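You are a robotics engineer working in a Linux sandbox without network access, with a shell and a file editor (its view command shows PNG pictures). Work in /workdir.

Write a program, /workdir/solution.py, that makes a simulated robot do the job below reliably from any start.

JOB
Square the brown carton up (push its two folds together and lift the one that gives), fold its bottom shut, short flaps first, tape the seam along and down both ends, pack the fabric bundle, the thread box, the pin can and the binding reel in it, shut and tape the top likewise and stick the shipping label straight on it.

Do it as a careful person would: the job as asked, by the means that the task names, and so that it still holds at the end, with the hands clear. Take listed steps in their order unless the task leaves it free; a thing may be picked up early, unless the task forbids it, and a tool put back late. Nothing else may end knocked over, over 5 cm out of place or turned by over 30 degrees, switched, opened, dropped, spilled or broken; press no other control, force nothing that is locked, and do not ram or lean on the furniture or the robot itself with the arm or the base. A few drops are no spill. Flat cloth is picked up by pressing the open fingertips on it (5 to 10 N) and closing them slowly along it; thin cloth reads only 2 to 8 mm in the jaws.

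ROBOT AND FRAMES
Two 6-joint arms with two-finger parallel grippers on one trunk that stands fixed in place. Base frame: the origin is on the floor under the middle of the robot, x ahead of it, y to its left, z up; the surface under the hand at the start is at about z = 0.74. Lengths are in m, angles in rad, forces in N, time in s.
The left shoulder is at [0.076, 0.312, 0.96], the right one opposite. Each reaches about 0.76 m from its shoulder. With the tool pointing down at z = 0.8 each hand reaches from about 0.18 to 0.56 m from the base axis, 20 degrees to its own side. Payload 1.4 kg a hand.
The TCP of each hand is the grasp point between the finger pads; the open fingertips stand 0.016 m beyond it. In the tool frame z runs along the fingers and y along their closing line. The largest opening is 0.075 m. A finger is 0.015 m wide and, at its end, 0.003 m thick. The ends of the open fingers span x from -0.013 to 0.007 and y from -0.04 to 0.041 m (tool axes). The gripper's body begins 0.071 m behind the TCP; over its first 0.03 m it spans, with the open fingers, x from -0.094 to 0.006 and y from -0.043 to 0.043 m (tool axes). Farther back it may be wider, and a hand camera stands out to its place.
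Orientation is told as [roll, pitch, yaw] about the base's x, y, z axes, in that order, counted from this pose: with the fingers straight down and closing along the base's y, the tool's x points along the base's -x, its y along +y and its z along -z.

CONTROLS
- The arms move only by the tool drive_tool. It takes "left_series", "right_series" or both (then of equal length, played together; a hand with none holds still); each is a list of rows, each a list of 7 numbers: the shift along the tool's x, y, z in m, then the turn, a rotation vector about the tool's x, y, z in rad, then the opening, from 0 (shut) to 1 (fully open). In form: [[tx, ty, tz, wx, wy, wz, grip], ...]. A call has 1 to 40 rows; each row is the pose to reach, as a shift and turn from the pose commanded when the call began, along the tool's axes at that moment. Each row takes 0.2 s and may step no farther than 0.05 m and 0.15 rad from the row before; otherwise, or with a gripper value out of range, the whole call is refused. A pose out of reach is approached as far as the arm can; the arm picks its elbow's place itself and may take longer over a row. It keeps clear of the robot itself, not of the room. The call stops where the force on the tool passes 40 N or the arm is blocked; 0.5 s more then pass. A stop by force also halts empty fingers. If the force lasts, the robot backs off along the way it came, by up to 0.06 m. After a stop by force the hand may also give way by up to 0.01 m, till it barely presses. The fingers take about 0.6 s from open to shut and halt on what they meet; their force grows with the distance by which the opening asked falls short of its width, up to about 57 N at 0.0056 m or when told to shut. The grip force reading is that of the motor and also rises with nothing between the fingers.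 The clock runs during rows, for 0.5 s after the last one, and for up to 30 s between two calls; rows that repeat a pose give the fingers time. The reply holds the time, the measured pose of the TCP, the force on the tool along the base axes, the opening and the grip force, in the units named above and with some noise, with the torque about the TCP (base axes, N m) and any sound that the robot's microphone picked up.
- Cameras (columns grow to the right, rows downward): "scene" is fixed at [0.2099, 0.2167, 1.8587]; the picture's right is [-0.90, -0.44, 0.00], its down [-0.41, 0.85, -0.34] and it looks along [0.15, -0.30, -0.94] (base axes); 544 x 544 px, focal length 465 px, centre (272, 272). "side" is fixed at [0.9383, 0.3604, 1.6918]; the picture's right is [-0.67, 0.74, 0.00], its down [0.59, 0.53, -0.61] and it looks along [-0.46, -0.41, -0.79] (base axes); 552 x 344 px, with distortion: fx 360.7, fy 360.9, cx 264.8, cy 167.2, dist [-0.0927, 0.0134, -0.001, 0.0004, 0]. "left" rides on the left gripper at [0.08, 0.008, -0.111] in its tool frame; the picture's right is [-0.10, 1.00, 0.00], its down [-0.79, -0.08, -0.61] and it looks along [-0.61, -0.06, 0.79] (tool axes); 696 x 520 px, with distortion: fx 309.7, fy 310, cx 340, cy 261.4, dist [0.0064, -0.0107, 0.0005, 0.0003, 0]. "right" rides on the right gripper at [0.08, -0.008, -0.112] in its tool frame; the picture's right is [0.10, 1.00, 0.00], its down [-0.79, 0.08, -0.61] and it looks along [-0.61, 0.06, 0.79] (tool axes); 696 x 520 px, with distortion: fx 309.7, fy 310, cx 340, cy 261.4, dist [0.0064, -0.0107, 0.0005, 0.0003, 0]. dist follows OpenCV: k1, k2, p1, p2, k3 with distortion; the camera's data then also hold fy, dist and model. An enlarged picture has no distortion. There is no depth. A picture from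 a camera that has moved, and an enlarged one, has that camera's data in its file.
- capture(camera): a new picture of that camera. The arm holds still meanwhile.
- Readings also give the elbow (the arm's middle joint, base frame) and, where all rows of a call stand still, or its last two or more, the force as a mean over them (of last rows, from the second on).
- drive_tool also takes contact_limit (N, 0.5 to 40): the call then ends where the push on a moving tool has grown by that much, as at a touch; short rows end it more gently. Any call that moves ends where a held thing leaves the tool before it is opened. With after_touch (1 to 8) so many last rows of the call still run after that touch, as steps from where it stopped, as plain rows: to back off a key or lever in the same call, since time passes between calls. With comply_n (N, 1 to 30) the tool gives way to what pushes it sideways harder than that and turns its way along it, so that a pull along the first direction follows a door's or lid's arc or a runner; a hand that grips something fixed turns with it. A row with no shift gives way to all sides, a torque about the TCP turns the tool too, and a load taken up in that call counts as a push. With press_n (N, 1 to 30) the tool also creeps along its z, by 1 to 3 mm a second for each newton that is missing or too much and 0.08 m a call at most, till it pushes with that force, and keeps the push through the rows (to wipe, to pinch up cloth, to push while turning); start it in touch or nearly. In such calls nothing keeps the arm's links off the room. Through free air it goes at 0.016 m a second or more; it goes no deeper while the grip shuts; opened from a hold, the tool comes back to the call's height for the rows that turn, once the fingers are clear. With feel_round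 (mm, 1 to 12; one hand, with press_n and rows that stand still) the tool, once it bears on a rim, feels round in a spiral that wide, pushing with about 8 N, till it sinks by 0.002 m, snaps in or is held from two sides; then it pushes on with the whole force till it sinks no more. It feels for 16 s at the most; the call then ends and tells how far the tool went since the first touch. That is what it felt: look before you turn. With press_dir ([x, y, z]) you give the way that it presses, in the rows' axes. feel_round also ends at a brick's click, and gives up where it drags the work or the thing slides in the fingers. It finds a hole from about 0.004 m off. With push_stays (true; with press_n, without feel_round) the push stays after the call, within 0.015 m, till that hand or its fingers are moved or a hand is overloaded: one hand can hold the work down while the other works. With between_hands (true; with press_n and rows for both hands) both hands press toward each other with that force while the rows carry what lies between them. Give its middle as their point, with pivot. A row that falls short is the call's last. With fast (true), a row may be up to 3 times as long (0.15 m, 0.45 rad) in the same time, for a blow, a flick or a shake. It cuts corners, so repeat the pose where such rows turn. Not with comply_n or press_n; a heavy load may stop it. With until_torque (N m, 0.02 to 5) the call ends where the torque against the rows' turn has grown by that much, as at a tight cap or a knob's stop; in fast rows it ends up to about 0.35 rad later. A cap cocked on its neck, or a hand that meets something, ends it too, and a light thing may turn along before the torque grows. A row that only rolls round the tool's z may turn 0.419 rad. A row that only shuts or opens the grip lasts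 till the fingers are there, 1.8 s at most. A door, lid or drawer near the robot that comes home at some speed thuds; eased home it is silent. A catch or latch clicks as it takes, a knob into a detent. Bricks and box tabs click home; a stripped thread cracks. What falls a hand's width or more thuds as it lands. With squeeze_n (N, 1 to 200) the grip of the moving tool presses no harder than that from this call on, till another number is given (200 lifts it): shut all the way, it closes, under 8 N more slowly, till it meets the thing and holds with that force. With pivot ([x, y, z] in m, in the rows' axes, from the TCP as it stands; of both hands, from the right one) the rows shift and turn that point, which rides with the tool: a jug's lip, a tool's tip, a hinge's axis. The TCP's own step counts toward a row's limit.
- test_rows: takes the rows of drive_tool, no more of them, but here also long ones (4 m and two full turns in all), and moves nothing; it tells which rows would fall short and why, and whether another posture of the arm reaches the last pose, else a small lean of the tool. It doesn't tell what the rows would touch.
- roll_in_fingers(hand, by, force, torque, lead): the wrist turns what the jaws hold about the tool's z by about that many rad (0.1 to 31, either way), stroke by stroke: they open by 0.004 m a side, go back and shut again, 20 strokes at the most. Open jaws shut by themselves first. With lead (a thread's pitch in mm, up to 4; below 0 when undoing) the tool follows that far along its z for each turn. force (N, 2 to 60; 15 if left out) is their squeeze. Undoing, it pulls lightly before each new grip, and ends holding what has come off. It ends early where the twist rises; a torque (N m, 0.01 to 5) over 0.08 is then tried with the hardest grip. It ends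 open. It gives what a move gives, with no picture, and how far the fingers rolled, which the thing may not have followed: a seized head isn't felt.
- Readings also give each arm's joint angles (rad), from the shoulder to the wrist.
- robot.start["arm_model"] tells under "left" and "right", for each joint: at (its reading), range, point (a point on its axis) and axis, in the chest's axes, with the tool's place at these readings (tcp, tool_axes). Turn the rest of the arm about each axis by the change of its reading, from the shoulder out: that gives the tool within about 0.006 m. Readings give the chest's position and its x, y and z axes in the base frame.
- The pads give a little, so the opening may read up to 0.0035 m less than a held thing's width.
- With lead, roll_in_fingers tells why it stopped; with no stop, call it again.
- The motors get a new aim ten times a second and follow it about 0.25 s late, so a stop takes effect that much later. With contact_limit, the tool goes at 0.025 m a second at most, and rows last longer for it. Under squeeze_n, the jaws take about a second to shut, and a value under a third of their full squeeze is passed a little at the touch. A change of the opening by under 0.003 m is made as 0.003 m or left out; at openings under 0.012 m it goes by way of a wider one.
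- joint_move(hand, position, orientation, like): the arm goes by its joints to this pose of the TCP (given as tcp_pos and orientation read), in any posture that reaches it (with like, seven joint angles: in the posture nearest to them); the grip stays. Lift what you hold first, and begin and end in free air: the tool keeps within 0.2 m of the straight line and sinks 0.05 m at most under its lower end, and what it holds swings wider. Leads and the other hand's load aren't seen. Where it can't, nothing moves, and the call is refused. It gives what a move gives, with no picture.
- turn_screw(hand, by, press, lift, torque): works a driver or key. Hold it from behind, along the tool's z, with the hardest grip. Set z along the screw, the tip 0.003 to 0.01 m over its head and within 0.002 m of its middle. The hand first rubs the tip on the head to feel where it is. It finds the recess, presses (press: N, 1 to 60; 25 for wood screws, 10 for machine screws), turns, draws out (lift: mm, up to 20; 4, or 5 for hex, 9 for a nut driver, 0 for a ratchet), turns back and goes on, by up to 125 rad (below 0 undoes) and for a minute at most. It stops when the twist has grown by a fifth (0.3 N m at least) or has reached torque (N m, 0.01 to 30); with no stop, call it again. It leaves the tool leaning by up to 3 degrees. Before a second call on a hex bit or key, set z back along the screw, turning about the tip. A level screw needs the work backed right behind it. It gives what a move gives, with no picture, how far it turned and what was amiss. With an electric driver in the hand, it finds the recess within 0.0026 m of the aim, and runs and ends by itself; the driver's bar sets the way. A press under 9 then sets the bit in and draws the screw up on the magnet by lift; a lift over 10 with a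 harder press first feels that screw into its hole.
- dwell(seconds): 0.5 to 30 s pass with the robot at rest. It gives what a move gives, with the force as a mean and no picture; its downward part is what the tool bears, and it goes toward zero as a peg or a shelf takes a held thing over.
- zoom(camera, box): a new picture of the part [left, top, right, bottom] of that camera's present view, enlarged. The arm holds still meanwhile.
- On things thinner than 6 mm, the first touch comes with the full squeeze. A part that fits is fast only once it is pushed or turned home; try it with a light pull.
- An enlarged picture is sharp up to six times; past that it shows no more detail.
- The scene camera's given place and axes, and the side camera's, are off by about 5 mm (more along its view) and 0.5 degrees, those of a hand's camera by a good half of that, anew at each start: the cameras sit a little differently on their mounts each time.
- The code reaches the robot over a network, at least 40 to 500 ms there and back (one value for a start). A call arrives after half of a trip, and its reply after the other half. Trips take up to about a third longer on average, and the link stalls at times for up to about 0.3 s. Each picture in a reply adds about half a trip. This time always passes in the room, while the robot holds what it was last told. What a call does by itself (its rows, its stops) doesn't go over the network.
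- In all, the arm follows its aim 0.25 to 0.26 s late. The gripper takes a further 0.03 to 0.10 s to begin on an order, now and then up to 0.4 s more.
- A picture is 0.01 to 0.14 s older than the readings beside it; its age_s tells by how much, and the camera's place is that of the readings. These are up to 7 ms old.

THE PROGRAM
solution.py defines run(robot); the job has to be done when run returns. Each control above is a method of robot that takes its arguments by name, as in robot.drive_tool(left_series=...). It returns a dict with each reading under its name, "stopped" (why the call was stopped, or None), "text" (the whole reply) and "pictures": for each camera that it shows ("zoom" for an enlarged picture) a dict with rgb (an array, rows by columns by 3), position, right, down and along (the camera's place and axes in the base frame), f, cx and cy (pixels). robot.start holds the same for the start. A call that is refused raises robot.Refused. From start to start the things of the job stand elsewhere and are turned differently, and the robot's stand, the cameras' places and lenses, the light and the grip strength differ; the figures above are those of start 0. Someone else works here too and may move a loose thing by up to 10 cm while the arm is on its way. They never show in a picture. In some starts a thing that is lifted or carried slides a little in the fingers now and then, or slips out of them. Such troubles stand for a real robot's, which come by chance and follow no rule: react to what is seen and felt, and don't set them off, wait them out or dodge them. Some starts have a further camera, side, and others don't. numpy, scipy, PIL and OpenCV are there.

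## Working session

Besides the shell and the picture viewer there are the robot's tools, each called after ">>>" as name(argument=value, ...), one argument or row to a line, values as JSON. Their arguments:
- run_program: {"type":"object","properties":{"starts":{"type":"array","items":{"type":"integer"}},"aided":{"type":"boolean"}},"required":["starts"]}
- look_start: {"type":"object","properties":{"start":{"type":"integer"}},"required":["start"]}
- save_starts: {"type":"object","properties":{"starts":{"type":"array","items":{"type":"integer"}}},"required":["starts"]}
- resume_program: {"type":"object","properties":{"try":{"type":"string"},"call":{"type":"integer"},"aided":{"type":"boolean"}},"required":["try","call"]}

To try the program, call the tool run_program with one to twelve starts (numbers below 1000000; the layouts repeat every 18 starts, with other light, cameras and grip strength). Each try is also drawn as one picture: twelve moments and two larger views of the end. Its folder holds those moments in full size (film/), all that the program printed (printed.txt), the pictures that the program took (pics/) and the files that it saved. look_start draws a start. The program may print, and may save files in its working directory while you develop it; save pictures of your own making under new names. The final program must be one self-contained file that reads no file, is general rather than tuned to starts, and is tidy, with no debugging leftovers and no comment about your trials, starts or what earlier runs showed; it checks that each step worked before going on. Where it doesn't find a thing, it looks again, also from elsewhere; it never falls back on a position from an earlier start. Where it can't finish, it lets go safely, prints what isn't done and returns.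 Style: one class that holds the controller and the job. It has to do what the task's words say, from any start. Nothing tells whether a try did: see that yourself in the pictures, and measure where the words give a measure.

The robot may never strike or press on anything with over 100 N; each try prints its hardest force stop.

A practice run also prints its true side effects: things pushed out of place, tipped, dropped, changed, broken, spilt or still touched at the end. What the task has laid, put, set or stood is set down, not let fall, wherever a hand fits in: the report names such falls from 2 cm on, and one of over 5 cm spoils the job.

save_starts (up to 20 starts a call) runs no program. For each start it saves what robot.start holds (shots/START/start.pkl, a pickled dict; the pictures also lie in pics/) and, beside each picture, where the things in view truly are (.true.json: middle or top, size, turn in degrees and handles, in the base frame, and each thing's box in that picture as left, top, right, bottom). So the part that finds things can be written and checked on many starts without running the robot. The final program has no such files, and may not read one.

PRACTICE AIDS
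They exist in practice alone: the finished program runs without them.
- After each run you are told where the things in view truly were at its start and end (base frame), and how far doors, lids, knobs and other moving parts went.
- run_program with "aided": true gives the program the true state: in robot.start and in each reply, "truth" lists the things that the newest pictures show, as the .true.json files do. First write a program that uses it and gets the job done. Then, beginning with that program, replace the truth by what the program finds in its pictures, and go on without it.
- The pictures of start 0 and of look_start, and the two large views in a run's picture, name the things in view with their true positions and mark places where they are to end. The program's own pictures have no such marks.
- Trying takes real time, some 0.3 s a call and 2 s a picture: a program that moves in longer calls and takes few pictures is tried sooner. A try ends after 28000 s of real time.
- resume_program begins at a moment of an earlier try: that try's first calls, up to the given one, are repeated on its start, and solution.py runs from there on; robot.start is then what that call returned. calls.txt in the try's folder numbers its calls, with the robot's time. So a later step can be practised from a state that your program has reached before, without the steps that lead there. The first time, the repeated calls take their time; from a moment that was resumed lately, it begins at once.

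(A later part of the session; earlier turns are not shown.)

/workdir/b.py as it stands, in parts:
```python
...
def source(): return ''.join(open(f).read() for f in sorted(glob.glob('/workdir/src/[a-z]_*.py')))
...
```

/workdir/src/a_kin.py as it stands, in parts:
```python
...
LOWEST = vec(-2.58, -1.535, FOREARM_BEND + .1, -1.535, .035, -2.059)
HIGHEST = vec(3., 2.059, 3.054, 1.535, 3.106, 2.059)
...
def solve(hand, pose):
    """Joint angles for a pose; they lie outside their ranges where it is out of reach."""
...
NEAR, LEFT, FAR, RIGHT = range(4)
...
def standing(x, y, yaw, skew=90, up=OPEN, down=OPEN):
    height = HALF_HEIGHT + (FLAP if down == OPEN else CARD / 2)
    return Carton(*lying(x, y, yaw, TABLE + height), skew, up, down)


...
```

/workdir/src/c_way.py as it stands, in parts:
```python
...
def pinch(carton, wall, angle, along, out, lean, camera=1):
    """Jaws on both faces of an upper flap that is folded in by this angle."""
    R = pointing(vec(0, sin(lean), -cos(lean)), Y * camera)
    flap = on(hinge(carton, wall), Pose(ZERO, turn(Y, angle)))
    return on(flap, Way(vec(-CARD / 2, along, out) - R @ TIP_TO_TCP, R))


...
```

```bash
cd /workdir && cat src/d_ctl.py src/dev.py b.py dr.py
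```

```text
def require(condition, complaint):
    if not condition:
        raise RuntimeError(complaint)


class Packer:
    """The controller of both arms, what it knows of the table, and the job."""

    def __init__(self, robot):
        self.robot = robot
        self.readings = dict(robot.start)
        self.arm_error = {hand: np.zeros(12) for hand in SIDE}
        self.lag = {hand: np.zeros(6) for hand in SIDE}
        self.way, self.sent, self.adrift = {}, {}, set()
        for hand in SIDE:
            self.take_over(hand, min(self.opening(hand) / JAWS, 1))
        views = {camera: view_of(robot.start['pictures'][camera]) for camera in ('scene', *SIDE)}
        self.mount = {hand: on(inverse(self.pose(hand)), Pose(*views[hand][:2])) for hand in SIDE}
        self.whole, self.scene_error = views['scene'], np.zeros(6)
        self.sounds = ''
        self.load = dict.fromkeys(SIDE)  # the name of what a hand carries, and the grasp on it
        self.things, self.last_seen = {}, {}
        self.carton = self.edge = self.room = self.zone = None
        self.bench = self.flat_spot = self.gun_home = self.gun_spot = None

    # ------------------------------------------------------------ moving

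    def call(self, control, **arguments):
        reply = getattr(self.robot, control)(**arguments)
        self.readings.update(reply)
        self.sounds += ''.join(line for line in reply.get('text', '').splitlines() if 'heard' in line)
        return reply

    def read_joints(self, hand):
        return np.delete(vec(*self.readings[hand + '_joint angles']), 2)

    def pose(self, hand):
        return truly(hand, self.read_joints(hand), self.arm_error[hand])

    def opening(self, hand):
        return self.readings[hand + '_opening']

    def take_over(self, hand, grip):
        """Goes on from where the arm stands; its aim is not known exactly till it is parked."""
        self.way[hand] = Way(*self.pose(hand), grip)
        self.sent[hand] = np.append(self.read_joints(hand), grip)
        self.adrift.add(hand)

    def deflection(self, hand, q, force, at):
        """How far the joints yield to this force and to the gun's weight."""
        pose, points, axes = chain(hand, q)
        moments = np.cross(pose.p + pose.R @ at - points, force)
        if self.load[hand] and self.load[hand][0] == GUN:
            gun = on(pose, inverse(self.load[hand][1]))
            moments += np.cross(gun.p + gun.R @ vec(.05, .01, GUN_MIDDLE) - points, Z * GUN_WEIGHT)
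        return (moments * axes).sum(1) / STIFFNESS

    def midway(self, hand, goal, share, by_joints):
        """The joint angles part of the way to a waypoint, and the aim that holds them there."""
        start, error = self.way[hand], self.arm_error[hand]
        if by_joints:
            pose = forward(hand, solve(hand, start) * (1 - share) + solve(hand, goal) * share)
        else:
            pose = between(start, goal, share)
        q = solve(hand, shifted(pose, -error[6:9] - pose.R @ error[9:]))
        force = start.force * (1 - share) + goal.force * share
        return q, q + self.deflection(hand, q, force, goal.at) - error[:6]

    def tcp(self, hand, aim):
        return on(forward(hand, aim[:6]), Pose(TIP_TO_TCP, np.eye(3)))

    def rows_needed(self, hand, aims, step):
        poses = [self.tcp(hand, aim) for aim in aims]
        widest = max(max(norm(a.p - b.p) / step, norm(rotation_vector(a.R @ b.R.T)) / min(step * 8, .14))
                     for a, b in zip(poses, poses[1:]))
        return int(widest * (len(poses) - 1)) + 1

    def move(self, *stations, step=.02, by_joints=False, **options):
        """Takes the hands through stations, each a dict with a waypoint for every hand that moves."""
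        aims = {hand: [self.sent[hand]] for hand in stations[0]}
        for hand, goal in itertools.chain(*[station.items() for station in stations]):
            nearest = forward(hand, np.clip(solve(hand, goal), LOWEST, HIGHEST))
            require(norm(nearest.p - goal.p) < .015, f'a pose is out of reach of the {hand} hand')
        for station in stations:
            count = max(self.rows_needed(hand, [self.midway(hand, goal, i / 6, by_joints)[1] for i in range(7)], step)
                        for hand, goal in station.items())
            for hand, goal in station.items():
                before, grip = self.midway(hand, goal, 0, False)[0], self.way[hand].grip
                goal = goal._replace(grip=grip) if goal.grip is None else goal
                for share in np.arange(1, count + 1) / count:
                    q, aim = self.midway(hand, goal, share, by_joints)
                    self.lag[hand] = np.clip(self.lag[hand] + 2 * (q - before), -FRICTION_LAG, FRICTION_LAG)
                    aims[hand].append(np.append(np.clip(aim + self.lag[hand], LOWEST, HIGHEST),
                                                grip + (goal.grip - grip) * share))
                    before = q
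                self.way[hand] = goal
        self.play(aims, options)

    def play(self, aims, options):
        """Sends lists of joint aims, each with a grip, as rows that are short enough."""
        rows = []
        for i in range(1, len(next(iter(aims.values())))):
            parts = max(self.rows_needed(hand, aim[i - 1:i + 1], .048) for hand, aim in aims.items())
            rows += [{hand: aim[i - 1] + (aim[i] - aim[i - 1]) * (k + 1) / parts for hand, aim in aims.items()}
                     for k in range(parts)]
        for first in range(0, len(rows), 40):
            series = {}
            for hand in aims:
                start = inverse(self.tcp(hand, self.sent[hand]))
                steps = [(on(start, self.tcp(hand, row[hand])), row[hand]) for row in rows[first:first + 40]]
                series[hand + '_series'] = [np.r_[pose.p, rotation_vector(pose.R), np.clip(aim[6], 0, 1)].tolist()
                                            for pose, aim in steps]
                self.sent[hand] = steps[-1][1]
            stopped = self.call('drive_tool', **series, **options)['stopped']
            for hand in aims if stopped else ():
                self.take_over(hand, 0 if self.load[hand] else min(self.opening(hand) / JAWS, 1))
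            require(not stopped, f'a move was stopped: {stopped}')

    def go(self, hand, *ways, **options):
        self.move(*[{hand: way} for way in ways], **options)

    def both(self, *makers, **options):
        """Moves both hands through the waypoints that each maker gives for a hand."""
        self.move(*[{hand: maker(hand) for hand in SIDE} for maker in makers], **options)

    def grip(self, hands, opening, newtons=200):
        self.move({hand: self.way[hand]._replace(grip=opening) for hand in hands}, squeeze_n=newtons)

    def posts(self, *skipped):
        """Cylinders that cover the trunk and all that is on the table."""
        posts = [TRUNK]
        posts += [carried(pose, POSTS[name]) for name, pose in self.things.items() if name not in skipped]
        if self.carton and 'carton' not in skipped:
            posts.append(carton_posts(self.carton))
        return np.vstack(posts)

    def balls(self, hand, q, grip):
        """Balls that cover an arm and its load."""
        balls = arm_balls(hand, q, grip)
        if not self.load[hand]:
            return balls
        name, grasp = self.load[hand]
        return np.vstack([balls, carried(on(forward(hand, q), inverse(grasp)), BALLS[name])])

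    def route(self, hand, goal, other_way):
        """Waypoints that lead a hand by its joints to a goal without touching anything."""
        start, posts = self.way[hand], self.posts()
        grip = max(start.grip, goal.grip or 0)
        other = self.balls(OTHER[hand], solve(OTHER[hand], other_way), 1)

        def room(q):
            balls = self.balls(hand, q, grip)
            return min((balls[:, 2] - balls[:, 3]).min() - TABLE, post_gap(balls, posts),
                       ball_gap(balls, other) - .02)

        ends = [(q, room(q)) for q in (solve(hand, start), solve(hand, goal))]

        def shortfall(vias):
            knots = [ends[0][0], *[solve(hand, via) for via in vias], ends[1][0]]
            path = np.vstack([np.linspace(a, b, int(abs(b - a).max() / .1) + 3) for a, b in zip(knots, knots[1:])])
            return max(min(.03, *[free - .004 + .08 * norm(q - end) for end, free in ends]) - room(q) for q in path)

        def lifted(way, up, back):
            return eased(hand, Way(way.p + Z * up - outward(hand, way.p) * back, way.R))

        middle = Way(*forward(hand, (ends[0][0] + ends[1][0]) / 2))
        choices = [[]] + [[lifted(way, up, back) for way in ways]
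                          for up, back in ((.04, 0), (.05, .05), (.1, .02), (.1, .1), (.16, .06), (.22, .1))
                          for ways in ([goal], [start], [start, goal], [start, middle, goal])]
        tried = []
        for vias in choices:
            if not vias or margin(hand, *vias) > 0:
                tried.append((shortfall(vias), vias))
                if tried[-1][0] <= 0:
                    break
        lack, vias = min(tried, key=lambda pair: pair[0])
        require(lack < .022, f'there is no free way for the {hand} hand')
        return [*vias, goal]

    def travel(self, **goals):
        """Takes hands through free air to their goals."""
        routes = {hand: self.route(hand, goal, goals.get(OTHER[hand], self.way[OTHER[hand]]))
                  for hand, goal in goals.items()}
        self.move(*[{hand: route[min(i, len(route) - 1)] for hand, route in routes.items()}
                    for i in range(max(map(len, routes.values())))],
                  step=.03 if any(self.load[hand] for hand in goals) else .045, by_joints=True)

    def park(self, *hands):
        """Takes hands out of the scene camera's view of the table."""
        away = {hand: parked(hand) for hand in hands or SIDE if norm(self.way[hand].p - parked(hand).p) > .001}
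        if away:
            self.travel(**away)
        for hand in self.adrift & set(away):
            tcp = self.tcp(hand, self.sent[hand])
            self.call('joint_move', hand=hand, position=tcp.p.tolist(),
                      orientation=Rotation.from_matrix(tcp.R @ DOWN).as_euler('xyz').tolist(),
                      like=np.insert(self.sent[hand][:6], 2, 0).tolist())
            self.adrift.remove(hand)

    # ------------------------------------------------------------ seeing

    def zoom(self, *box):
        return self.call('zoom', camera='scene', box=[int(v) for v in box])['pictures']['zoom']

    def close_up(self, point, half):
        size = vec(*self.whole.image.shape[1::-1])
        reach = size / size.min() * min(half * self.whole.focal[0] / norm(self.whole.p - point), size.min() / 2)
        middle = np.clip(project(self.whole, point), reach, size - reach)
        return nudged(view_of(self.zoom(*(middle - reach), *(middle + reach))), self.scene_error)

    def overview(self):
        """The scene camera's whole view, put together from its enlarged quarters."""
        rows, columns = (n // 2 for n in self.whole.image.shape[:2])
        tiles = [[self.zoom(x, y, x + columns, y + rows) for x in (0, columns)] for y in (0, rows)]
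        rgb = np.vstack([np.hstack([tile['rgb'] for tile in row]) for row in tiles])
        return nudged(view_of({**tiles[0][0], 'rgb': rgb}), self.scene_error)

    def hand_view(self, hand):
        view = view_of(self.call('capture', camera=hand)['pictures'][hand])
        return view._replace(**on(self.pose(hand), self.mount[hand])._asdict())

    def unhidden(self, view):
        """The mask of the pixels that no arm hides."""
        mask = np.ones(view.image.shape[:2], np.uint8)
        for hand in SIDE:
            balls = self.balls(hand, solve(hand, self.pose(hand)), self.opening(hand) / JAWS)
            depths = (balls[:, :3] - view.p) @ view.R[:, 2]
            for pixel, depth, radius in zip(project(view, balls[:, :3]), depths, balls[:, 3]):
                if depth > .07:
                    cv2.circle(mask, tuple(map(int, pixel)), int((radius + .003) * view.focal[0] / depth) + 6, 0, -1)
        return mask

    def over_table(self, points):
        """How far points lie behind the table's edge."""
        return points[..., 0] - self.edge[0] - self.edge[1] * points[..., 1]

    def usable(self, view):
        """The mask of the pixels in which brown card can be told from what lies behind it."""
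        pixels = np.dstack(np.indices(view.image.shape[:2])[::-1]).astype(float)
        return self.unhidden(view) * (self.over_table(ground(view, pixels, TABLE)) > .008)

    def viewpoints(self, hand, target, count):
        """Poses, as unlike one another as can be, from which a hand's camera sees a target."""
        posts, mount, found = self.posts(), self.mount[hand], []
        sight = mount.R @ unit(vec(0, -.25, 1))
        swing = bearing(outward(hand, target))
        for pitch, swerve, roll, distance in itertools.product(
                (0, -20, -40, -55), (-35, 0, 35), (-100, -50, 0, 50, 100), (.3, .38)):
            R = turn(Z, swing) @ turn(Y, pitch) @ turn(X, swerve) @ DOWN @ turn(Z, roll)
            way = Way(target - R @ (mount.p + sight * distance), R, 1)
            balls = hand_balls(way, 1)
            if (margin(hand, way) > .15 and (R @ sight)[2] < -.6 and way.p[0] > .27 and balls[:, 0].max() < .66
                    and balls[:, 2].min() > TABLE + .12 and post_gap(balls, posts) > .04):
                found.append((solve(hand, way) * vec(1, 1, 1, 1.5, 2, 1), way))
        chosen = found[:1]
        while len(chosen) < min(count, len(found)):
            chosen.append(max(found, key=lambda pair: min(norm(pair[0] - q) for q, _ in chosen)))
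        return [way for _, way in sorted(chosen, key=lambda pair: pair[0][5])]

    def note(self, name, view, middle=vec(.5, 0, 0), half=vec(.35, .7)):
        pose = detect(name, view, middle, half)
        if pose:
            self.things[name], self.last_seen[name] = pose, view
        return pose

    def survey(self, names):
        """Finds things anywhere on the table, if need be with a hand's camera."""
        self.park()
        view = self.overview()
        for name in [name for name in names if not self.note(name, view)]:
            self.things.pop(name, None)
            self.search(name)
        return view

    def search(self, name):
        for hand in sorted(SIDE, key=lambda hand: hand != HANDLER[name]):
            for x, y in itertools.product((.4, .58), (.1, .3, .5)):
                for way in self.viewpoints(hand, vec(x, y * SIDE[hand], TABLE), 1):
                    self.travel(**{hand: way})
                    if self.note(name, self.hand_view(hand), vec(x, y * SIDE[hand], 0), vec(.25, .25)):
                        return self.park()
            self.park()
        raise RuntimeError(f'the {name} is nowhere to be seen')

    def find(self, name):
        """Where a thing is now."""
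        before = self.things.get(name)
        if not (before and self.note(name, self.close_up(before.p, .2), before.p, vec(.2, .2))):
< truncated lines 291-304 >
...n's pose, from the guess that comes nearest to what the scene camera shows."""
        self.park()
        view = self.close_up(guesses[0].p, .2 + far)
        tries = [changed(guess, 0, 0, yaw) for guess in guesses for yaw in turns]
        self.carton, fit = fit_carton(view, tries, self.usable(view), far)
        if fit < .7 and far < .2:
            return self.find_carton(*guesses, turns=range(-60, 61, 5), far=.2)
        require(fit > .6, 'the carton does not look as it should')
        return self.carton

    def map_table(self):
        """Finds the things, the table's edge, the flat carton, and how much room each spot has."""
        view = self.survey([*ITEMS, GUN, LABEL])
        plan = plan_of(view, vec(.5, 0, 0), vec(.35, .7), TABLE)
        self.edge = table_edge(plan)
        middle = (self.things[GUN].p[1] + self.things[LABEL].p[1]) / 2
        self.find_carton(on_its_side(self.edge[0] + .15, middle, 0, 2), turns=range(-60, 61, 5), far=.15)
        light = cv2.GaussianBlur(plan.image.mean(2), (0, 0), 1)
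        free = (bare(plan.image) & (cv2.morphologyEx(light, cv2.MORPH_BLACKHAT, disc(9)) < .1)).astype(np.uint8)
        for x, y, _, radius in self.posts(LABEL):
            cv2.circle(free, tuple(map(int, (vec(x, y) - plan.corner)[::-1] * 1000)), int(radius * 1000) + 30, 1, -1)
        depth = self.over_table(plan.corner + np.dstack(np.indices(free.shape)) / 1000)
        free = (cv2.morphologyEx(free, cv2.MORPH_CLOSE, disc(9)) * (depth < .03) | free) * (depth > 0) * (depth < .45)
        self.room = Plan(plan.corner, cv2.distanceTransform(free, cv2.DIST_L2, 3) / 1000)
        self.gun_home = self.things[GUN]

    def sighting(self, view, reaches):
        """The flat carton's outline in a view whose pose is only roughly known, or None."""
        def shape(x):
            return blocks_on(on(view, inverse(nudged(view, x))), blocks)

        blocks = panels(self.carton)
        usable = cv2.morphologyEx(bare(view.image).astype(np.uint8), cv2.MORPH_DILATE, disc(5))
        x, match = fit_outline(view, shape, vec(.02, .02, .02, .08, .08, .08), *card_edges(view), usable, reaches)
        good = abs(misses(view, edge_points(shape(x)), match)) < 1.5
        sound = good.sum() > max(40, .7 * len(good)) and norm(x[:3]) < .05 and norm(x[3:]) < .2
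        return [part[good] for part in match] if sound else None

    def calibrate(self):
        """Finds the joints' offsets and the cameras' errors from views of the flat carton."""
        sights = []
        for hand in SIDE:
            for way in self.viewpoints(hand, self.carton.p, 8):
                self.travel(**{hand: way})
                sights.append((hand, self.read_joints(hand), self.hand_view(hand)))
            self.park()
        before = self.carton
        require(norm(self.find_carton(before).p - before.p) < .003, 'the carton has moved')
        sights = [(*sight, self.sighting(sight[2], (36, 24, 14, 7, 3, 3))) for sight in sights]
        sights = [sight for sight in sights if sight[3]]
        scene = self.close_up(self.carton.p, .25)
        scene_match = self.sighting(scene, (6, 3, 3))
        require(scene_match and all(sum(s[0] == hand for s in sights) > 3 for hand in SIDE),
                'the cameras do not show the flat carton well')
        lens = vec(.002, .002, .004, .005, .005, .005)
        arm = np.r_[np.radians([.7, 1, 1.2, 2, 1.7, 3]), [.005] * 3, [.004] * 3, lens]
        spread = np.r_[.1, .1, 20, lens * 2, arm, arm]
        own = {hand: [view._replace(**self.mount[hand]._asdict()) for h, _, view, _ in sights if h == hand]
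               for hand in SIDE}
        tips = {hand: fingertips(views, project(views[0], OPEN_TIPS)) for hand, views in own.items()}

        def errors(x):
            arms = dict(zip(SIDE, np.split(x[9:], 2)))
            points = edge_points(panels(changed(self.carton, *x[:3])))
            pixels = [misses(nudged(scene, x[3:9]), points, scene_match) / 3]
            cameras = {hand: nudged(own[hand][0], arms[hand][12:]) for hand in SIDE}
            pixels += [misses(on(truly(hand, q, arms[hand]), cameras[hand]), points, match) / 3
                       for hand, q, _, match in sights]
            pixels += [(project(cameras[hand], OPEN_TIPS) - tips[hand]).ravel() for hand in SIDE]
            return np.r_[np.concatenate(pixels), x / spread]

        x = least_squares(errors, np.zeros(len(spread)), x_scale=spread, max_nfev=20).x
        self.scene_error = x[3:9]
        for hand, error in zip(SIDE, np.split(x[9:], 2)):
            self.arm_error[hand], self.mount[hand] = error[:12], nudged(self.mount[hand], error[12:])


# ================= dev harness
import pickle, base64, zlib, traceback, time, sys
np.set_printoptions(precision=3, suppress=True, linewidth=200)
LOG = []; TRUTH = {}; N = [0]
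def log(*a): LOG.append(' '.join(str(x) for x in a))
def mm(v): return '[' + ' '.join(str(int(round(x * 1000))) for x in v) + ']'
def true_carton():
    t = TRUTH; k = 'brown carton'
    if not all(n in t for n in (k, k + ' back wall')): return ''
    f, b = (vec(*t[k + n]['centre']) for n in ('', ' back wall'))
    flaps = ' '.join(w[0] + e[0] + f"{t[n]['now']:.0f}" for e in ('bottom', 'top') for w in ('left', 'right', 'front', 'back') if (n := f'{k} {w} {e} flap') in t and abs(t[n]['now']) > 2.5)
    return f"C{mm((f + b) / 2)} y{(t[k]['yaw'] + 180) % 180 - 90:.0f} t{t[k]['tilt']} s{180 - t[k + ' back wall']['now']:.0f} {flaps}"
def wrap(name, after):
    f = getattr(Packer, name, None)
    def g(self, *a, **k):
        t = time.process_time(); r = f(self, *a, **k); after(self, r, time.process_time() - t, *a, **k); return r
    if f: setattr(Packer, name, g)
def after_call(self, r, dt, control, **k):
    N[0] += 1; TRUTH.update({t['name']: t for t in r.get('truth', [])})
    if control in ('drive_tool', 'joint_move', 'dwell'):
        fr = [f.name for f in traceback.extract_stack() if f.name not in ('g', 'after_call', 'play', 'move', 'go', 'both', '<genexpr>', '<lambda>')][-1]
        s = ''
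        for h in SIDE:
            if h + '_series' in k or k.get('hand') == h:
                p = self.pose(h); w = self.way[h]
                s += f" {h[0]}{mm(p.p + p.R @ w.at)} e{mm(p.p + p.R @ w.at - w.p - w.R @ w.at)} r{np.degrees(norm(rotation_vector(p.R @ w.R.T))):.0f} o{self.opening(h) * 1000:.1f}"
        notes = [l[:110] for l in r.get('text', '').splitlines() if any(w in l for w in ('out of reach', 'leant', 'heard', 'left the'))]
        log(N[0], fr, s, true_carton(), *notes, r.get('stopped') or '')
wrap('call', after_call)
wrap('find_carton', lambda self, c, dt, *a, **k: log(N[0], f'  SEEN C{mm(c.p)} y{heading(c):.1f} s{c.skew:.1f} up{c.up} fit {FIT[0]:.2f} true', true_carton(), f'{dt:.0f}s'))
def after_note(self, r, dt, name, *a, **k):
    t = TRUTH.get('red tape gun' if name == GUN else name)
    p = r and (on(r, lying(.030, .018, 0, 0)).p if name == GUN else r.p)
    log(N[0], '  SEEN', name, r and f'{mm(p[:2])} y{bearing(r.R[:, 0]):.0f}', t and f"true {mm(t['centre'])} y{t['yaw']} t{t['tilt']}")
wrap('note', after_note)
wrap('calibrate', lambda self, r, dt: log('  CAL', *[f'{np.degrees(o[:6]).round(1)}{mm(o[6:])}' for o in self.arm_error.values()], self.scene_error, f'{dt:.0f}s'))
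wrap('sighting', lambda self, r, dt, *a: LOG.__setitem__(-1, LOG[-1] + f' |{r and len(r[0])}'))
wrap('best_spot', lambda self, r, dt, name, *a: log('  SPOT', name, mm(r.p[:2]), f'{bearing(r.R[:, 0]):.0f} {dt:.0f}s'))
wrap('plan_zone', lambda self, r, dt: log('  ZONE flat', mm(self.flat_spot.p[:2]), 'bench', mm(self.bench.p[:2]), 'edge', np.round(self.edge, 3)))
FIT = [0]; _fit = fit_carton; _like = likeness
def fit_carton(*a):
    r = _fit(*a); FIT[0] = r[1]; return r
def likeness(*a):
    r = _like(*a); log(N[0], f'  like {r:.2f}'); return r
def plain(v):
    if isinstance(v, tuple) and hasattr(v, '_fields'):
        return ('@' + type(v).__name__, [plain(x) for x in (v._replace(image=v.image.shape) if isinstance(v, View) else v)])
    if isinstance(v, dict): return {k: plain(x) for k, x in v.items() if k != 'pictures'}
    if isinstance(v, (list, tuple)): return type(v)(plain(x) for x in v)
    if isinstance(v, np.ndarray): return ('@a', v.shape, (np.minimum(v, .1) * 1000).astype(np.uint8).tobytes()) if v.size > 50000 else ('@l', v.tolist())
    return v.item() if isinstance(v, np.generic) else v
def fancy(v):
    if isinstance(v, tuple) and v and isinstance(v[0], str) and v[0][0] == '@':
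        if v[0] == '@l': return np.array(v[1])
        if v[0] == '@a': return np.frombuffer(v[2], np.uint8).reshape(v[1]) / 1000
        r = globals()[v[0][1:]](*[fancy(x) for x in v[1]])
        return r._replace(image=np.zeros(r.image, np.float32)) if v[0] == '@View' else r
    if isinstance(v, dict): return {k: fancy(x) for k, x in v.items()}
    return type(v)(fancy(x) for x in v) if isinstance(v, (list, tuple)) else v
SNAPS = {}
def snap(self, name):
    SNAPS[N[0]] = (name, base64.b64encode(zlib.compress(pickle.dumps((N[0], TRUTH, plain({k: v for k, v in self.__dict__.items() if k != 'robot'}))), 9)))
    log(f'== {name} @{N[0]}')
def run(robot):
    if SNAP:
        self = Packer.__new__(Packer); N[0], t, d = pickle.loads(zlib.decompress(base64.b64decode(SNAP))); TRUTH.update(t)
        self.__dict__.update(fancy(d)); self.robot = robot; self.call('capture', camera='scene')
    else: self = Packer(robot)
    try:
        for name in STAGES:
            snap(self, name); exec('self.' + name + '()' * (name[-1] != ')') if not name.startswith('!') else name[1:], globals(), {'self': self})
        snap(self, 'end')
    except Exception as e:
        log('FAILED', repr(e), '' if isinstance(e, RuntimeError) else traceback.format_exc()); print(LOG[-1][:600]); snap(self, 'failed')
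    open('log.txt', 'w').write('\n'.join(LOG) + '\n'); pickle.dump(SNAPS, open('snaps.pkl', 'wb'))
#!/usr/bin/env python3
"""b.py                      final solution.py
b.py 'stage;stage;!code' [RUN_START CALL] [-x extra.py]   dev build (log.txt, snaps.pkl in the run's folder)"""
import sys, glob, pickle
def source(): return ''.join(open(f).read() for f in sorted(glob.glob('/workdir/src/[a-z]_*.py')))
if __name__ == '__main__':
    s = source(); a = sys.argv[1:]; extra = ''
    if '-x' in a: i = a.index('-x'); extra = open(a[i + 1]).read(); del a[i:i + 2]
    if a:
        snap = None
        if len(a) > 1:
            r, st = a[1].split('_'); snap = pickle.load(open(f'/workdir/runs/{int(r):03d}_start{st}/snaps.pkl', 'rb'))[int(a[2])][1]
        s += open('/workdir/src/dev.py').read() + extra + f'\nSTAGES = {a[0].split(";")!r}\nSNAP = {snap!r}\n'
    compile(s, 'solution.py', 'exec'); open('/workdir/solution.py', 'w').write(s); print('built', len(s.splitlines()), 'lines')
#!/usr/bin/env python3
"""dr.py 'stages' starts...: kinematic dry run with perfect sensing; prints reach/clearance warnings. -v prints the log"""
import sys, pickle, os, numpy as np, b, traceback
V = '-v' in sys.argv; args = [a for a in sys.argv[1:] if a != '-v']
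def one(n):
    g = {}; exec(b.source() + open('src/dev.py').read(), g); globals().update({k: v for k, v in g.items() if k[0] != '_' and k not in ('b', 'sys')})
    out = {}
    def where(): return '/'.join([f.name for f in traceback.extract_stack() if f.filename == '<string>' and f.name not in ('g', 'play', 'move', 'go', 'both', 'call', 'run', '<module>', '<genexpr>', '<lambda>')][-2:])
    def warn(kind, v): k = (where(), kind); out[k] = min(out.get(k, 9), v)
    class Rb:
        def __init__(s): s.start = pickle.load(open(f'shots/{n}/start.pkl', 'rb'))
        def drive_tool(s, **k):
            for h in SIDE:
                if h + '_series' in k:
                    a = np.array(k[h + '_series']); d = np.diff(np.vstack([np.zeros(7), a]), axis=0)
                    if norm(d[:, :3]).max() > .05: warn('LONG ROW', 0)
                    T[0] += len(a) * .2 / (1 + ('left_series' in k and 'right_series' in k))
            T[0] += .7
            return {'stopped': None, **{h + '_joint angles': np.insert(solve(h, P.way[h]), 2, 0) for h in SIDE}, **{h + '_opening': .03 for h in SIDE}}
        def __getattr__(s, name): return lambda **k: {'stopped': None, 'pictures': {**s.start['pictures'], 'zoom': s.start['pictures']['scene']}}
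    T = [0]; P = Packer(Rb()); P.overview = lambda: P.whole
    def search(name):
        import json, glob
        t = {x['name']: x for f in glob.glob(f'shots/{n}/**/*.true.json', recursive=True) for x in json.load(open(f))["things"]}
        t = t.get('red tape gun' if name == GUN else name) or (print(n, 'unknown', name) or {'centre': [.5, -.7], 'yaw': 0})
        P.things[name] = on(lying(*t['centre'][:2], t['yaw']), lying(-.03 * (name == GUN), -.018 * (name == GUN), 0, 0))
    P.search = search
    cache = f'/tmp/map{n}.pkl'
    if os.path.exists(cache): P.park(); P.__dict__.update(fancy(pickle.load(open(cache, 'rb'))))
    else: g['require'] = lambda *a: 0; P.map_table(); pickle.dump(plain({k: getattr(P, k) for k in ('things', 'carton', 'edge', 'room', 'gun_home')}), open(cache, 'wb'))
    def req(c, m):
        if not c and any(w in m for w in ('reach', 'free way', 'no room', 'cannot be')): warn(m, 0)
    g['require'] = req
    def fc(*gs, **k):
        P.park(); P.carton = min(gs, key=lambda c: abs(c.skew - P.carton.skew)); return P.carton
    P.find_carton = fc; P.find = lambda name: P.things[name]; P.still_there = lambda *a: True
    mv = P.move
    def move(*st, **k):
        for s in st:
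            a = dict(P.way); mv(s, **k)
            for h in s:
                m = margin(h, P.way[h])
                if m < .04: warn('margin ' + h + ' j%d' % (1 + np.minimum(solve(h, P.way[h]) - LOWEST, HIGHEST - solve(h, P.way[h])).argmin()), m)
            for t in (.33, .67, 1):
                B = {h: P.balls(h, solve(h, a[h]) * (1 - t) + solve(h, P.way[h]) * t, P.way[h].grip) for h in SIDE}
                if (d := ball_gap(*B.values())) < .022: warn('arms', d)
                for h in s:
                    if (d := post_gap(B[h], P.posts('carton', *P.things))) < .01: warn('trunk ' + h, d)
                    if LABEL in P.things and (d := post_gap(B[h], carried(P.things[LABEL], POSTS[LABEL]))) < .012: warn('feeder ' + h, d)
    P.move = move
    if os.path.exists('dr_patch.py'): exec(open('dr_patch.py').read(), g, {'P': P})
    try:
        for name in args[0].split(';'): exec('self.' + name + '()' * (name[-1] != ')') if name[0] != '!' else name[1:], g, {'self': P})
    except Exception as e: out[('EXC', traceback.format_exc()[-400:])] = 0
    return '\n'.join([l for l in LOG if V or 'SPOT' in l or 'ZONE' in l] * ('-q' not in os.environ.get('Q', '')) + [f'{n}: {T[0]:.0f}s ' + '; '.join(f'{k[0]} {k[1]} {v:.3f}' for k, v in out.items())])
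if __name__ == '__main__':
    from multiprocessing import Pool
    with Pool(2, maxtasksperchild=1) as p:
        for r in p.imap(one, [int(a) for a in args[1:]] or range(18)): print(r)
```

```bash
cd /workdir && sed -n 286,308p src/d_ctl.py; cat t2.py; cat dr_patch.py 2>/dev/null; cat runs/062_start1/log.txt | tail -42; ls runs | tail -8
```

```text
    def find(self, name):
        """Where a thing is now."""
        before = self.things.get(name)
        if not (before and self.note(name, self.close_up(before.p, .2), before.p, vec(.2, .2))):
            self.survey([name])
        return self.things[name]

    def still_there(self, hand, name, height):
        """Whether a hand's camera shows a thing as it was last seen."""
        middle = on(self.things[name], lying(-.06 if name == GUN else 0, 0, 0)).p
        view = self.hand_view(hand)
        known = plan_of(self.last_seen[name], middle, vec(.036, .036), TABLE + height)
        seen, usable = (plan_of(view._replace(image=image), middle, vec(.044, .044), TABLE + height).image
                        for image in (view.image, self.unhidden(view)))
        return likeness(known.image, seen, usable > 0) > .45

    def find_carton(self, *guesses, turns=(-12, -6, 0, 6, 12), far=.08):
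        """The carton's pose, from the guess that comes nearest to what the scene camera shows."""
        self.park()
        view = self.close_up(guesses[0].p, .2 + far)
        tries = [changed(guess, 0, 0, yaw) for guess in guesses for yaw in turns]
        self.carton, fit = fit_carton(view, tries, self.usable(view), far)
import b; exec(b.source())
from scipy.optimize import differential_evolution as de
g=gun_grasp(15,True)
def gb(c,y,z,t):
    w=rolling(c,g,y,z,t); return np.vstack([arm_balls('right',solve('right',w),.3),carried(on(w,inverse(g)),GB)]),margin('right',w)
GB=np.array([(x,0,.029,.018) for x in np.linspace(-.113,0,6)]+[(.06+.028*cos(a),.029+.028*sin(a),.029,.033) for a in range(0,360,60)]+[(.13,-.005,.029,.027),(.16,-.022,.029,.028)])
P1=[(-.117,-.05,0),(-.1,.015,0),(-.02,.015,0),(.04,.015,25),(.1,.015,55)]; P2=[(.117,0,55),(.117,-.06,55),(.12,-.06,25)]
for yaw in (40,48,56):
  for bx in (.455,.48):
    C=[standing(bx,y,yaw,90,SHUT,d) for y in (-.02,-.08) for d in (OPEN,SHUT)]
    print(yaw,bx,'gun margins',np.round([min(gb(c,*p)[1] for c in C) for p in P1+P2],2),'hold',round(min(margin('left',seam_hold(c,z)) for c in C for z in (0,.07)),2),round(min(ball_gap(gb(c,*P1[2])[0],arm_balls('left',solve('left',seam_hold(c,0)),1)) for c in C),3))
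    B=[np.vstack([gb(c,*p)[0] for p in P2]) for c in C]
    def way(c,x): return on(rim(c),Way(vec(x[0],x[1],.004),pointing(vec(x[2],x[3],-1),turn(Z,x[4])@X)))
    def f(x): return -min(min(ball_gap(Bc,arm_balls('left',solve('left',w:=way(c,x)),0)),margin('left',w,shifted(w,Z*.025))/2) for c,Bc in zip(C,B))
    r=de(f,[(-.06,.06),(-.08,.08),(-1.2,1.2),(-1.2,1.2),(-180,180)],maxiter=40,popsize=8,seed=1,polish=False); print('   brace',r.x.round(3),round(-r.fun,3),np.round([min(ball_gap(gb(c,*p)[0],arm_balls('left',solve('left',way(c,r.x)),0)) for c in C) for p in P1],3))
104 stand_up  r[463 -60 996] e[-1 1 -1] r0 o37.6 C[414 -37 862] y-2 t90 s40  
105 travel  r[174 -545 988] e[0 0 -2] r0 o37.6 C[414 -37 862] y-2 t90 s40  
106   SEEN C[412 -34 862] y-1.4 s38.9 up(0, 0, 0, 0) fit 0.74 true C[414 -37 862] y-2 t90 s40  0s
== square @106
107 travel  l[405 82 998] e[-3 2 0] r0 o45.4 r[398 -123 997] e[-2 2 -1] r0 o44.5 C[414 -37 862] y-2 t90 s40  
108 square  l[407 80 933] e[-1 0 5] r0 o45.2 r[399 -124 927] e[-1 1 -2] r0 o44.5 C[412 -37 863] y-2 t89 s40  
109 grip  l[406 80 930] e[-2 0 2] r0 o2.6 r[399 -125 925] e[-1 0 -3] r0 o2.6 C[416 -36 862] y-1 t90 s38  
110 square  l[395 66 933] e[-22 -3 -1] r6 o2.7 r[440 -136 932] e[19 -1 -1] r5 o2.7 C[430 -28 868] y14 t89 s135 lb6 rb3 bb-3 
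111 square  l[437 85 931] e[-4 2 2] r1 o2.6 r[443 -125 931] e[1 -1 2] r0 o2.6 C[456 -26 865] y3 t91 s86  
112 grip  l[441 83 929] e[0 0 0] r0 o37.6 r[441 -124 929] e[0 -1 0] r0 o37.6 C[454 -27 862] y4 t90 s85  
113 square  l[441 83 999] e[0 0 0] r0 o37.6 r[441 -124 998] e[0 -1 0] r0 o37.6 C[454 -27 862] y4 t90 s85  
114 travel  l[173 541 989] e[-1 -4 -1] r1 o37.6 r[174 -546 991] e[0 -1 1] r0 o37.6 C[454 -27 862] y4 t90 s85  
115   SEEN C[452 -22 862] y4.9 s84.1 up(0, 0, 0, 0) fit 0.80 true C[454 -27 862] y4 t90 s85  0s
116 travel  l[430 80 998] e[0 0 -1] r0 o44.5 r[447 -123 996] e[0 2 -2] r0 o44.5 C[454 -27 862] y4 t90 s85  
117 square  l[429 81 926] e[-1 0 -3] r1 o44.5 r[446 -123 926] e[-1 2 -2] r0 o44.5 C[454 -27 862] y4 t90 s85  
118 grip  l[429 83 926] e[-1 3 -2] r1 o2.6 r[445 -125 925] e[-2 0 -3] r1 o2.6 C[454 -24 862] y4 t90 s84  
119 square  l[388 60 932] e[-31 -8 -1] r8 o2.7 r[449 -133 935] e[27 2 1] r7 o2.9 C[431 -30 871] y19 t88 s135 lb6 rb4 bb-3 
120 square  l[432 86 928] e[-9 3 -1] r2 o2.6 r[446 -125 930] e[4 -2 2] r1 o2.6 C[455 -24 866] y3 t90 s85  
121 grip  l[437 83 928] e[-4 0 -1] r1 o37.6 r[444 -124 929] e[3 0 0] r1 o37.6 C[454 -25 862] y4 t90 s85  
122 square  l[440 82 1000] e[-1 -1 1] r1 o37.6 r[442 -124 999] e[1 -1 0] r0 o37.6 C[454 -25 862] y4 t90 s85  
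123 travel  l[172 542 989] e[-2 -3 -1] r1 o37.6 r[173 -544 989] e[-1 1 -1] r0 o37.6 C[454 -25 862] y4 t90 s85  
124   SEEN C[452 -21 862] y4.6 s84.7 up(0, 0, 0, 0) fit 0.80 true C[454 -25 862] y4 t90 s85  0s
125 travel  l[430 79 997] e[0 -4 -1] r0 o44.5 r[443 -123 996] e[-3 1 -2] r0 o44.5 C[454 -25 862] y4 t90 s85  
126 square  l[429 82 927] e[-1 -1 -2] r0 o44.5 r[444 -123 926] e[-2 1 -2] r0 o44.5 C[454 -25 862] y4 t90 s85  
127 grip  l[428 84 926] e[-2 1 -2] r1 o2.6 r[445 -124 926] e[-1 -1 -2] r1 o2.6 C[454 -23 862] y4 t90 s85  
128 square  l[385 57 931] e[-35 -11 -2] r9 o2.7 r[459 -129 939] e[35 6 6] r9 o3.2 C[436 -29 872] y23 t86 s135 lb7 rb4 bb-4 
129 square  l[430 86 926] e[-11 3 -2] r3 o2.6 r[449 -125 932] e[8 -1 4] r2 o2.6 C[456 -24 865] y4 t90 s84  
130 grip  l[438 82 926] e[-3 -2 -2] r1 o37.6 r[444 -124 930] e[3 0 2] r1 o37.6 C[456 -26 862] y4 t90 s84  
131 square  l[440 82 998] e[-2 -2 0] r1 o37.6 r[440 -125 998] e[-1 -2 0] r0 o37.6 C[456 -26 862] y4 t90 s84  
132 travel  l[175 541 990] e[1 -4 0] r1 o37.6 r[174 -543 990] e[0 2 0] r0 o37.6 C[456 -26 862] y4 t90 s84  
133   SEEN C[453 -22 862] y5.1 s83.9 up(0, 0, 0, 0) fit 0.80 true C[456 -26 862] y4 t90 s84  0s
134 travel  l[432 80 997] e[1 -1 -2] r0 o44.5 r[449 -123 998] e[0 2 0] r0 o44.5 C[456 -26 862] y4 t90 s84  
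135 square  l[431 80 929] e[0 -1 0] r0 o44.5 r[448 -123 926] e[-1 1 -3] r1 o44.5 C[456 -26 862] y4 t90 s84  
136 grip  l[430 83 927] e[-1 2 -1] r1 o2.6 r[447 -125 926] e[-1 0 -3] r1 o2.6 C[456 -24 862] y4 t90 s84  
137 square  l[384 60 930] e[-37 -9 -4] r9 o2.7 r[460 -128 939] e[36 7 6] r9 o3.2 C[434 -30 871] y24 t88 s135 lb7 rb5 bb-4 
138 square  l[428 85 928] e[-13 2 0] r3 o2.6 r[450 -123 931] e[9 0 3] r2 o2.6 C[454 -24 865] y6 t91 s83  
139 grip  l[435 82 927] e[-6 -1 -1] r1 o37.6 r[444 -123 928] e[3 0 0] r1 o37.6 C[450 -24 862] y5 t90 s83  
140 square  l[440 81 999] e[-1 -2 1] r1 o37.6 r[442 -123 997] e[1 0 -1] r0 o37.6 C[450 -24 862] y5 t90 s83  
141 travel  l[172 545 990] e[-2 0 0] r1 o37.6 r[175 -545 989] e[1 0 -1] r0 o37.6 C[450 -24 862] y5 t90 s83  
142   SEEN C[448 -20 862] y5.6 s82.2 up(0, 0, 0, 0) fit 0.79 true C[450 -24 862] y5 t90 s83  0s
FAILED RuntimeError('the carton does not stay square') 
== failed @142
058_start5
059_start5
060_start3
060_start7
060_start9
061_start0
061_start3
062_start1
```

```bash
cd /workdir && export OMP_NUM_THREADS=1 && cat > t.py <<'E'
import b; exec(b.source())
def mj(h,w):
    q=solve(h,w); m=np.minimum(q-LOWEST,HIGHEST-q); return f'{m.min():5.2f}j{m.argmin()+1}'
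for by in (-.02,-.07):
  print('bench y',by)
  for wall,along,out,leans in ((FAR,-.083,.055,(42,52,60)),(NEAR,.086,.06,(-45,-55,-65))):
    for lean in leans:
      for ang in (0,45,85):
        print(wall,lean,ang,' '.join(mj('left',pinch(standing(.455,by,yaw),wall,ang,along,out,lean)) for yaw in (-10,0,10,20,30,40,50)))
E
python3 t.py
```

```text
bench y -0.02
2 42 0 -0.10j3  0.23j6  0.02j6 -0.20j6 -0.42j6 -0.63j6 -0.85j6
2 42 45  0.45j6  0.28j6  0.14j6 -0.01j6 -0.16j6 -0.33j6 -0.54j6
2 42 85  0.23j4  0.11j4  0.01j4 -0.07j4 -0.10j4 -0.07j4  0.04j4
2 52 0 -0.10j3  0.22j6 -0.02j6 -0.26j6 -0.48j6 -0.68j6 -0.88j6
2 52 45  0.47j6  0.29j6  0.14j6  0.01j6 -0.12j6 -0.25j6 -0.41j6
2 52 85  0.30j4  0.16j4  0.04j4 -0.06j4 -0.14j4 -0.16j4 -0.11j4
2 60 0 -0.10j3  0.20j6 -0.09j6 -0.34j6 -0.56j6 -0.74j6 -0.91j6
2 60 45  0.48j5  0.29j6  0.13j6  0.00j6 -0.11j6 -0.22j6 -0.34j6
2 60 85  0.37j4  0.21j4  0.08j4 -0.04j4 -0.14j4 -0.20j4 -0.19j4
0 -45 0  0.49j4  0.75j4  0.96j4  1.06j3  1.03j3  1.05j3  1.12j3
0 -45 45 -0.74j4 -0.59j4  0.01j4  0.49j5  0.55j5  0.66j5  0.83j5
0 -45 85 -1.22j4 -1.20j4 -1.15j4 -1.03j4  0.03j5  0.16j5  0.31j4
0 -55 0  0.56j4  0.67j5  0.82j5  0.87j3  0.83j3  0.84j3  0.91j3
0 -55 45 -0.73j4 -0.25j4  0.37j4  0.42j5  0.54j5  0.71j5  0.74j3
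0 -55 85 -1.22j4 -1.18j4 -1.10j4 -0.10j4  0.12j5  0.30j4  0.14j4
0 -65 0  0.41j5  0.50j5  0.67j5  0.69j3  0.64j3  0.65j3  0.72j3
0 -65 45 -0.72j4  0.07j4  0.28j5  0.39j5  0.57j5  0.66j3  0.57j3
0 -65 85 -1.22j4 -1.16j4 -0.58j4  0.09j5  0.28j4  0.12j4 -0.00j4
bench y -0.07
2 42 0 -0.10j3  0.10j6 -0.11j6 -0.33j6 -0.54j6 -0.75j6 -0.96j6
2 42 45  0.35j6  0.20j6  0.06j6 -0.08j6 -0.23j6 -0.41j6 -0.63j6
2 42 85  0.27j4  0.16j4  0.07j4  0.02j4  0.01j4  0.06j4  0.19j4
2 52 0 -0.10j3  0.07j6 -0.17j6 -0.39j6 -0.60j6 -0.79j6 -0.98j6
2 52 45  0.36j6  0.20j6  0.07j6 -0.06j6 -0.18j6 -0.32j6 -0.49j6
2 52 85  0.33j4  0.20j4  0.09j4  0.01j4 -0.04j4 -0.03j4  0.03j4
2 60 0 -0.10j3  0.02j6 -0.25j6 -0.48j6 -0.67j6 -0.84j6 -1.00j6
2 60 45  0.36j6  0.19j6  0.05j6 -0.06j6 -0.17j6 -0.27j6 -0.40j6
2 60 85  0.38j4  0.24j4  0.12j4  0.01j4 -0.06j4 -0.08j4 -0.06j4
0 -45 0  0.59j4  0.83j4  1.02j4  1.14j4  1.16j3  1.20j4  1.16j4
0 -45 45 -0.64j4 -0.46j4  0.15j4  0.51j5  0.60j5  0.74j5  0.93j5
0 -45 85 -1.21j4 -1.18j4 -1.10j4 -0.78j4  0.08j5  0.27j5  0.32j4
0 -55 0  0.62j5  0.73j5  0.90j5  0.97j3  0.95j3  0.99j3  1.08j3
0 -55 45 -0.60j4 -0.08j4  0.39j5  0.47j5  0.62j5  0.82j5  0.83j3
0 -55 85 -1.20j4 -1.15j4 -0.94j4  0.05j5  0.23j5  0.30j4  0.17j4
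0 -65 0  0.44j5  0.58j5  0.79j5  0.78j3  0.76j3  0.80j3  0.88j3
0 -65 45 -0.53j4  0.27j5  0.33j5  0.48j5  0.69j5  0.75j3  0.68j3
0 -65 85 -1.19j4 -1.06j4  0.02j5  0.20j5  0.28j4  0.15j4  0.05j4
```

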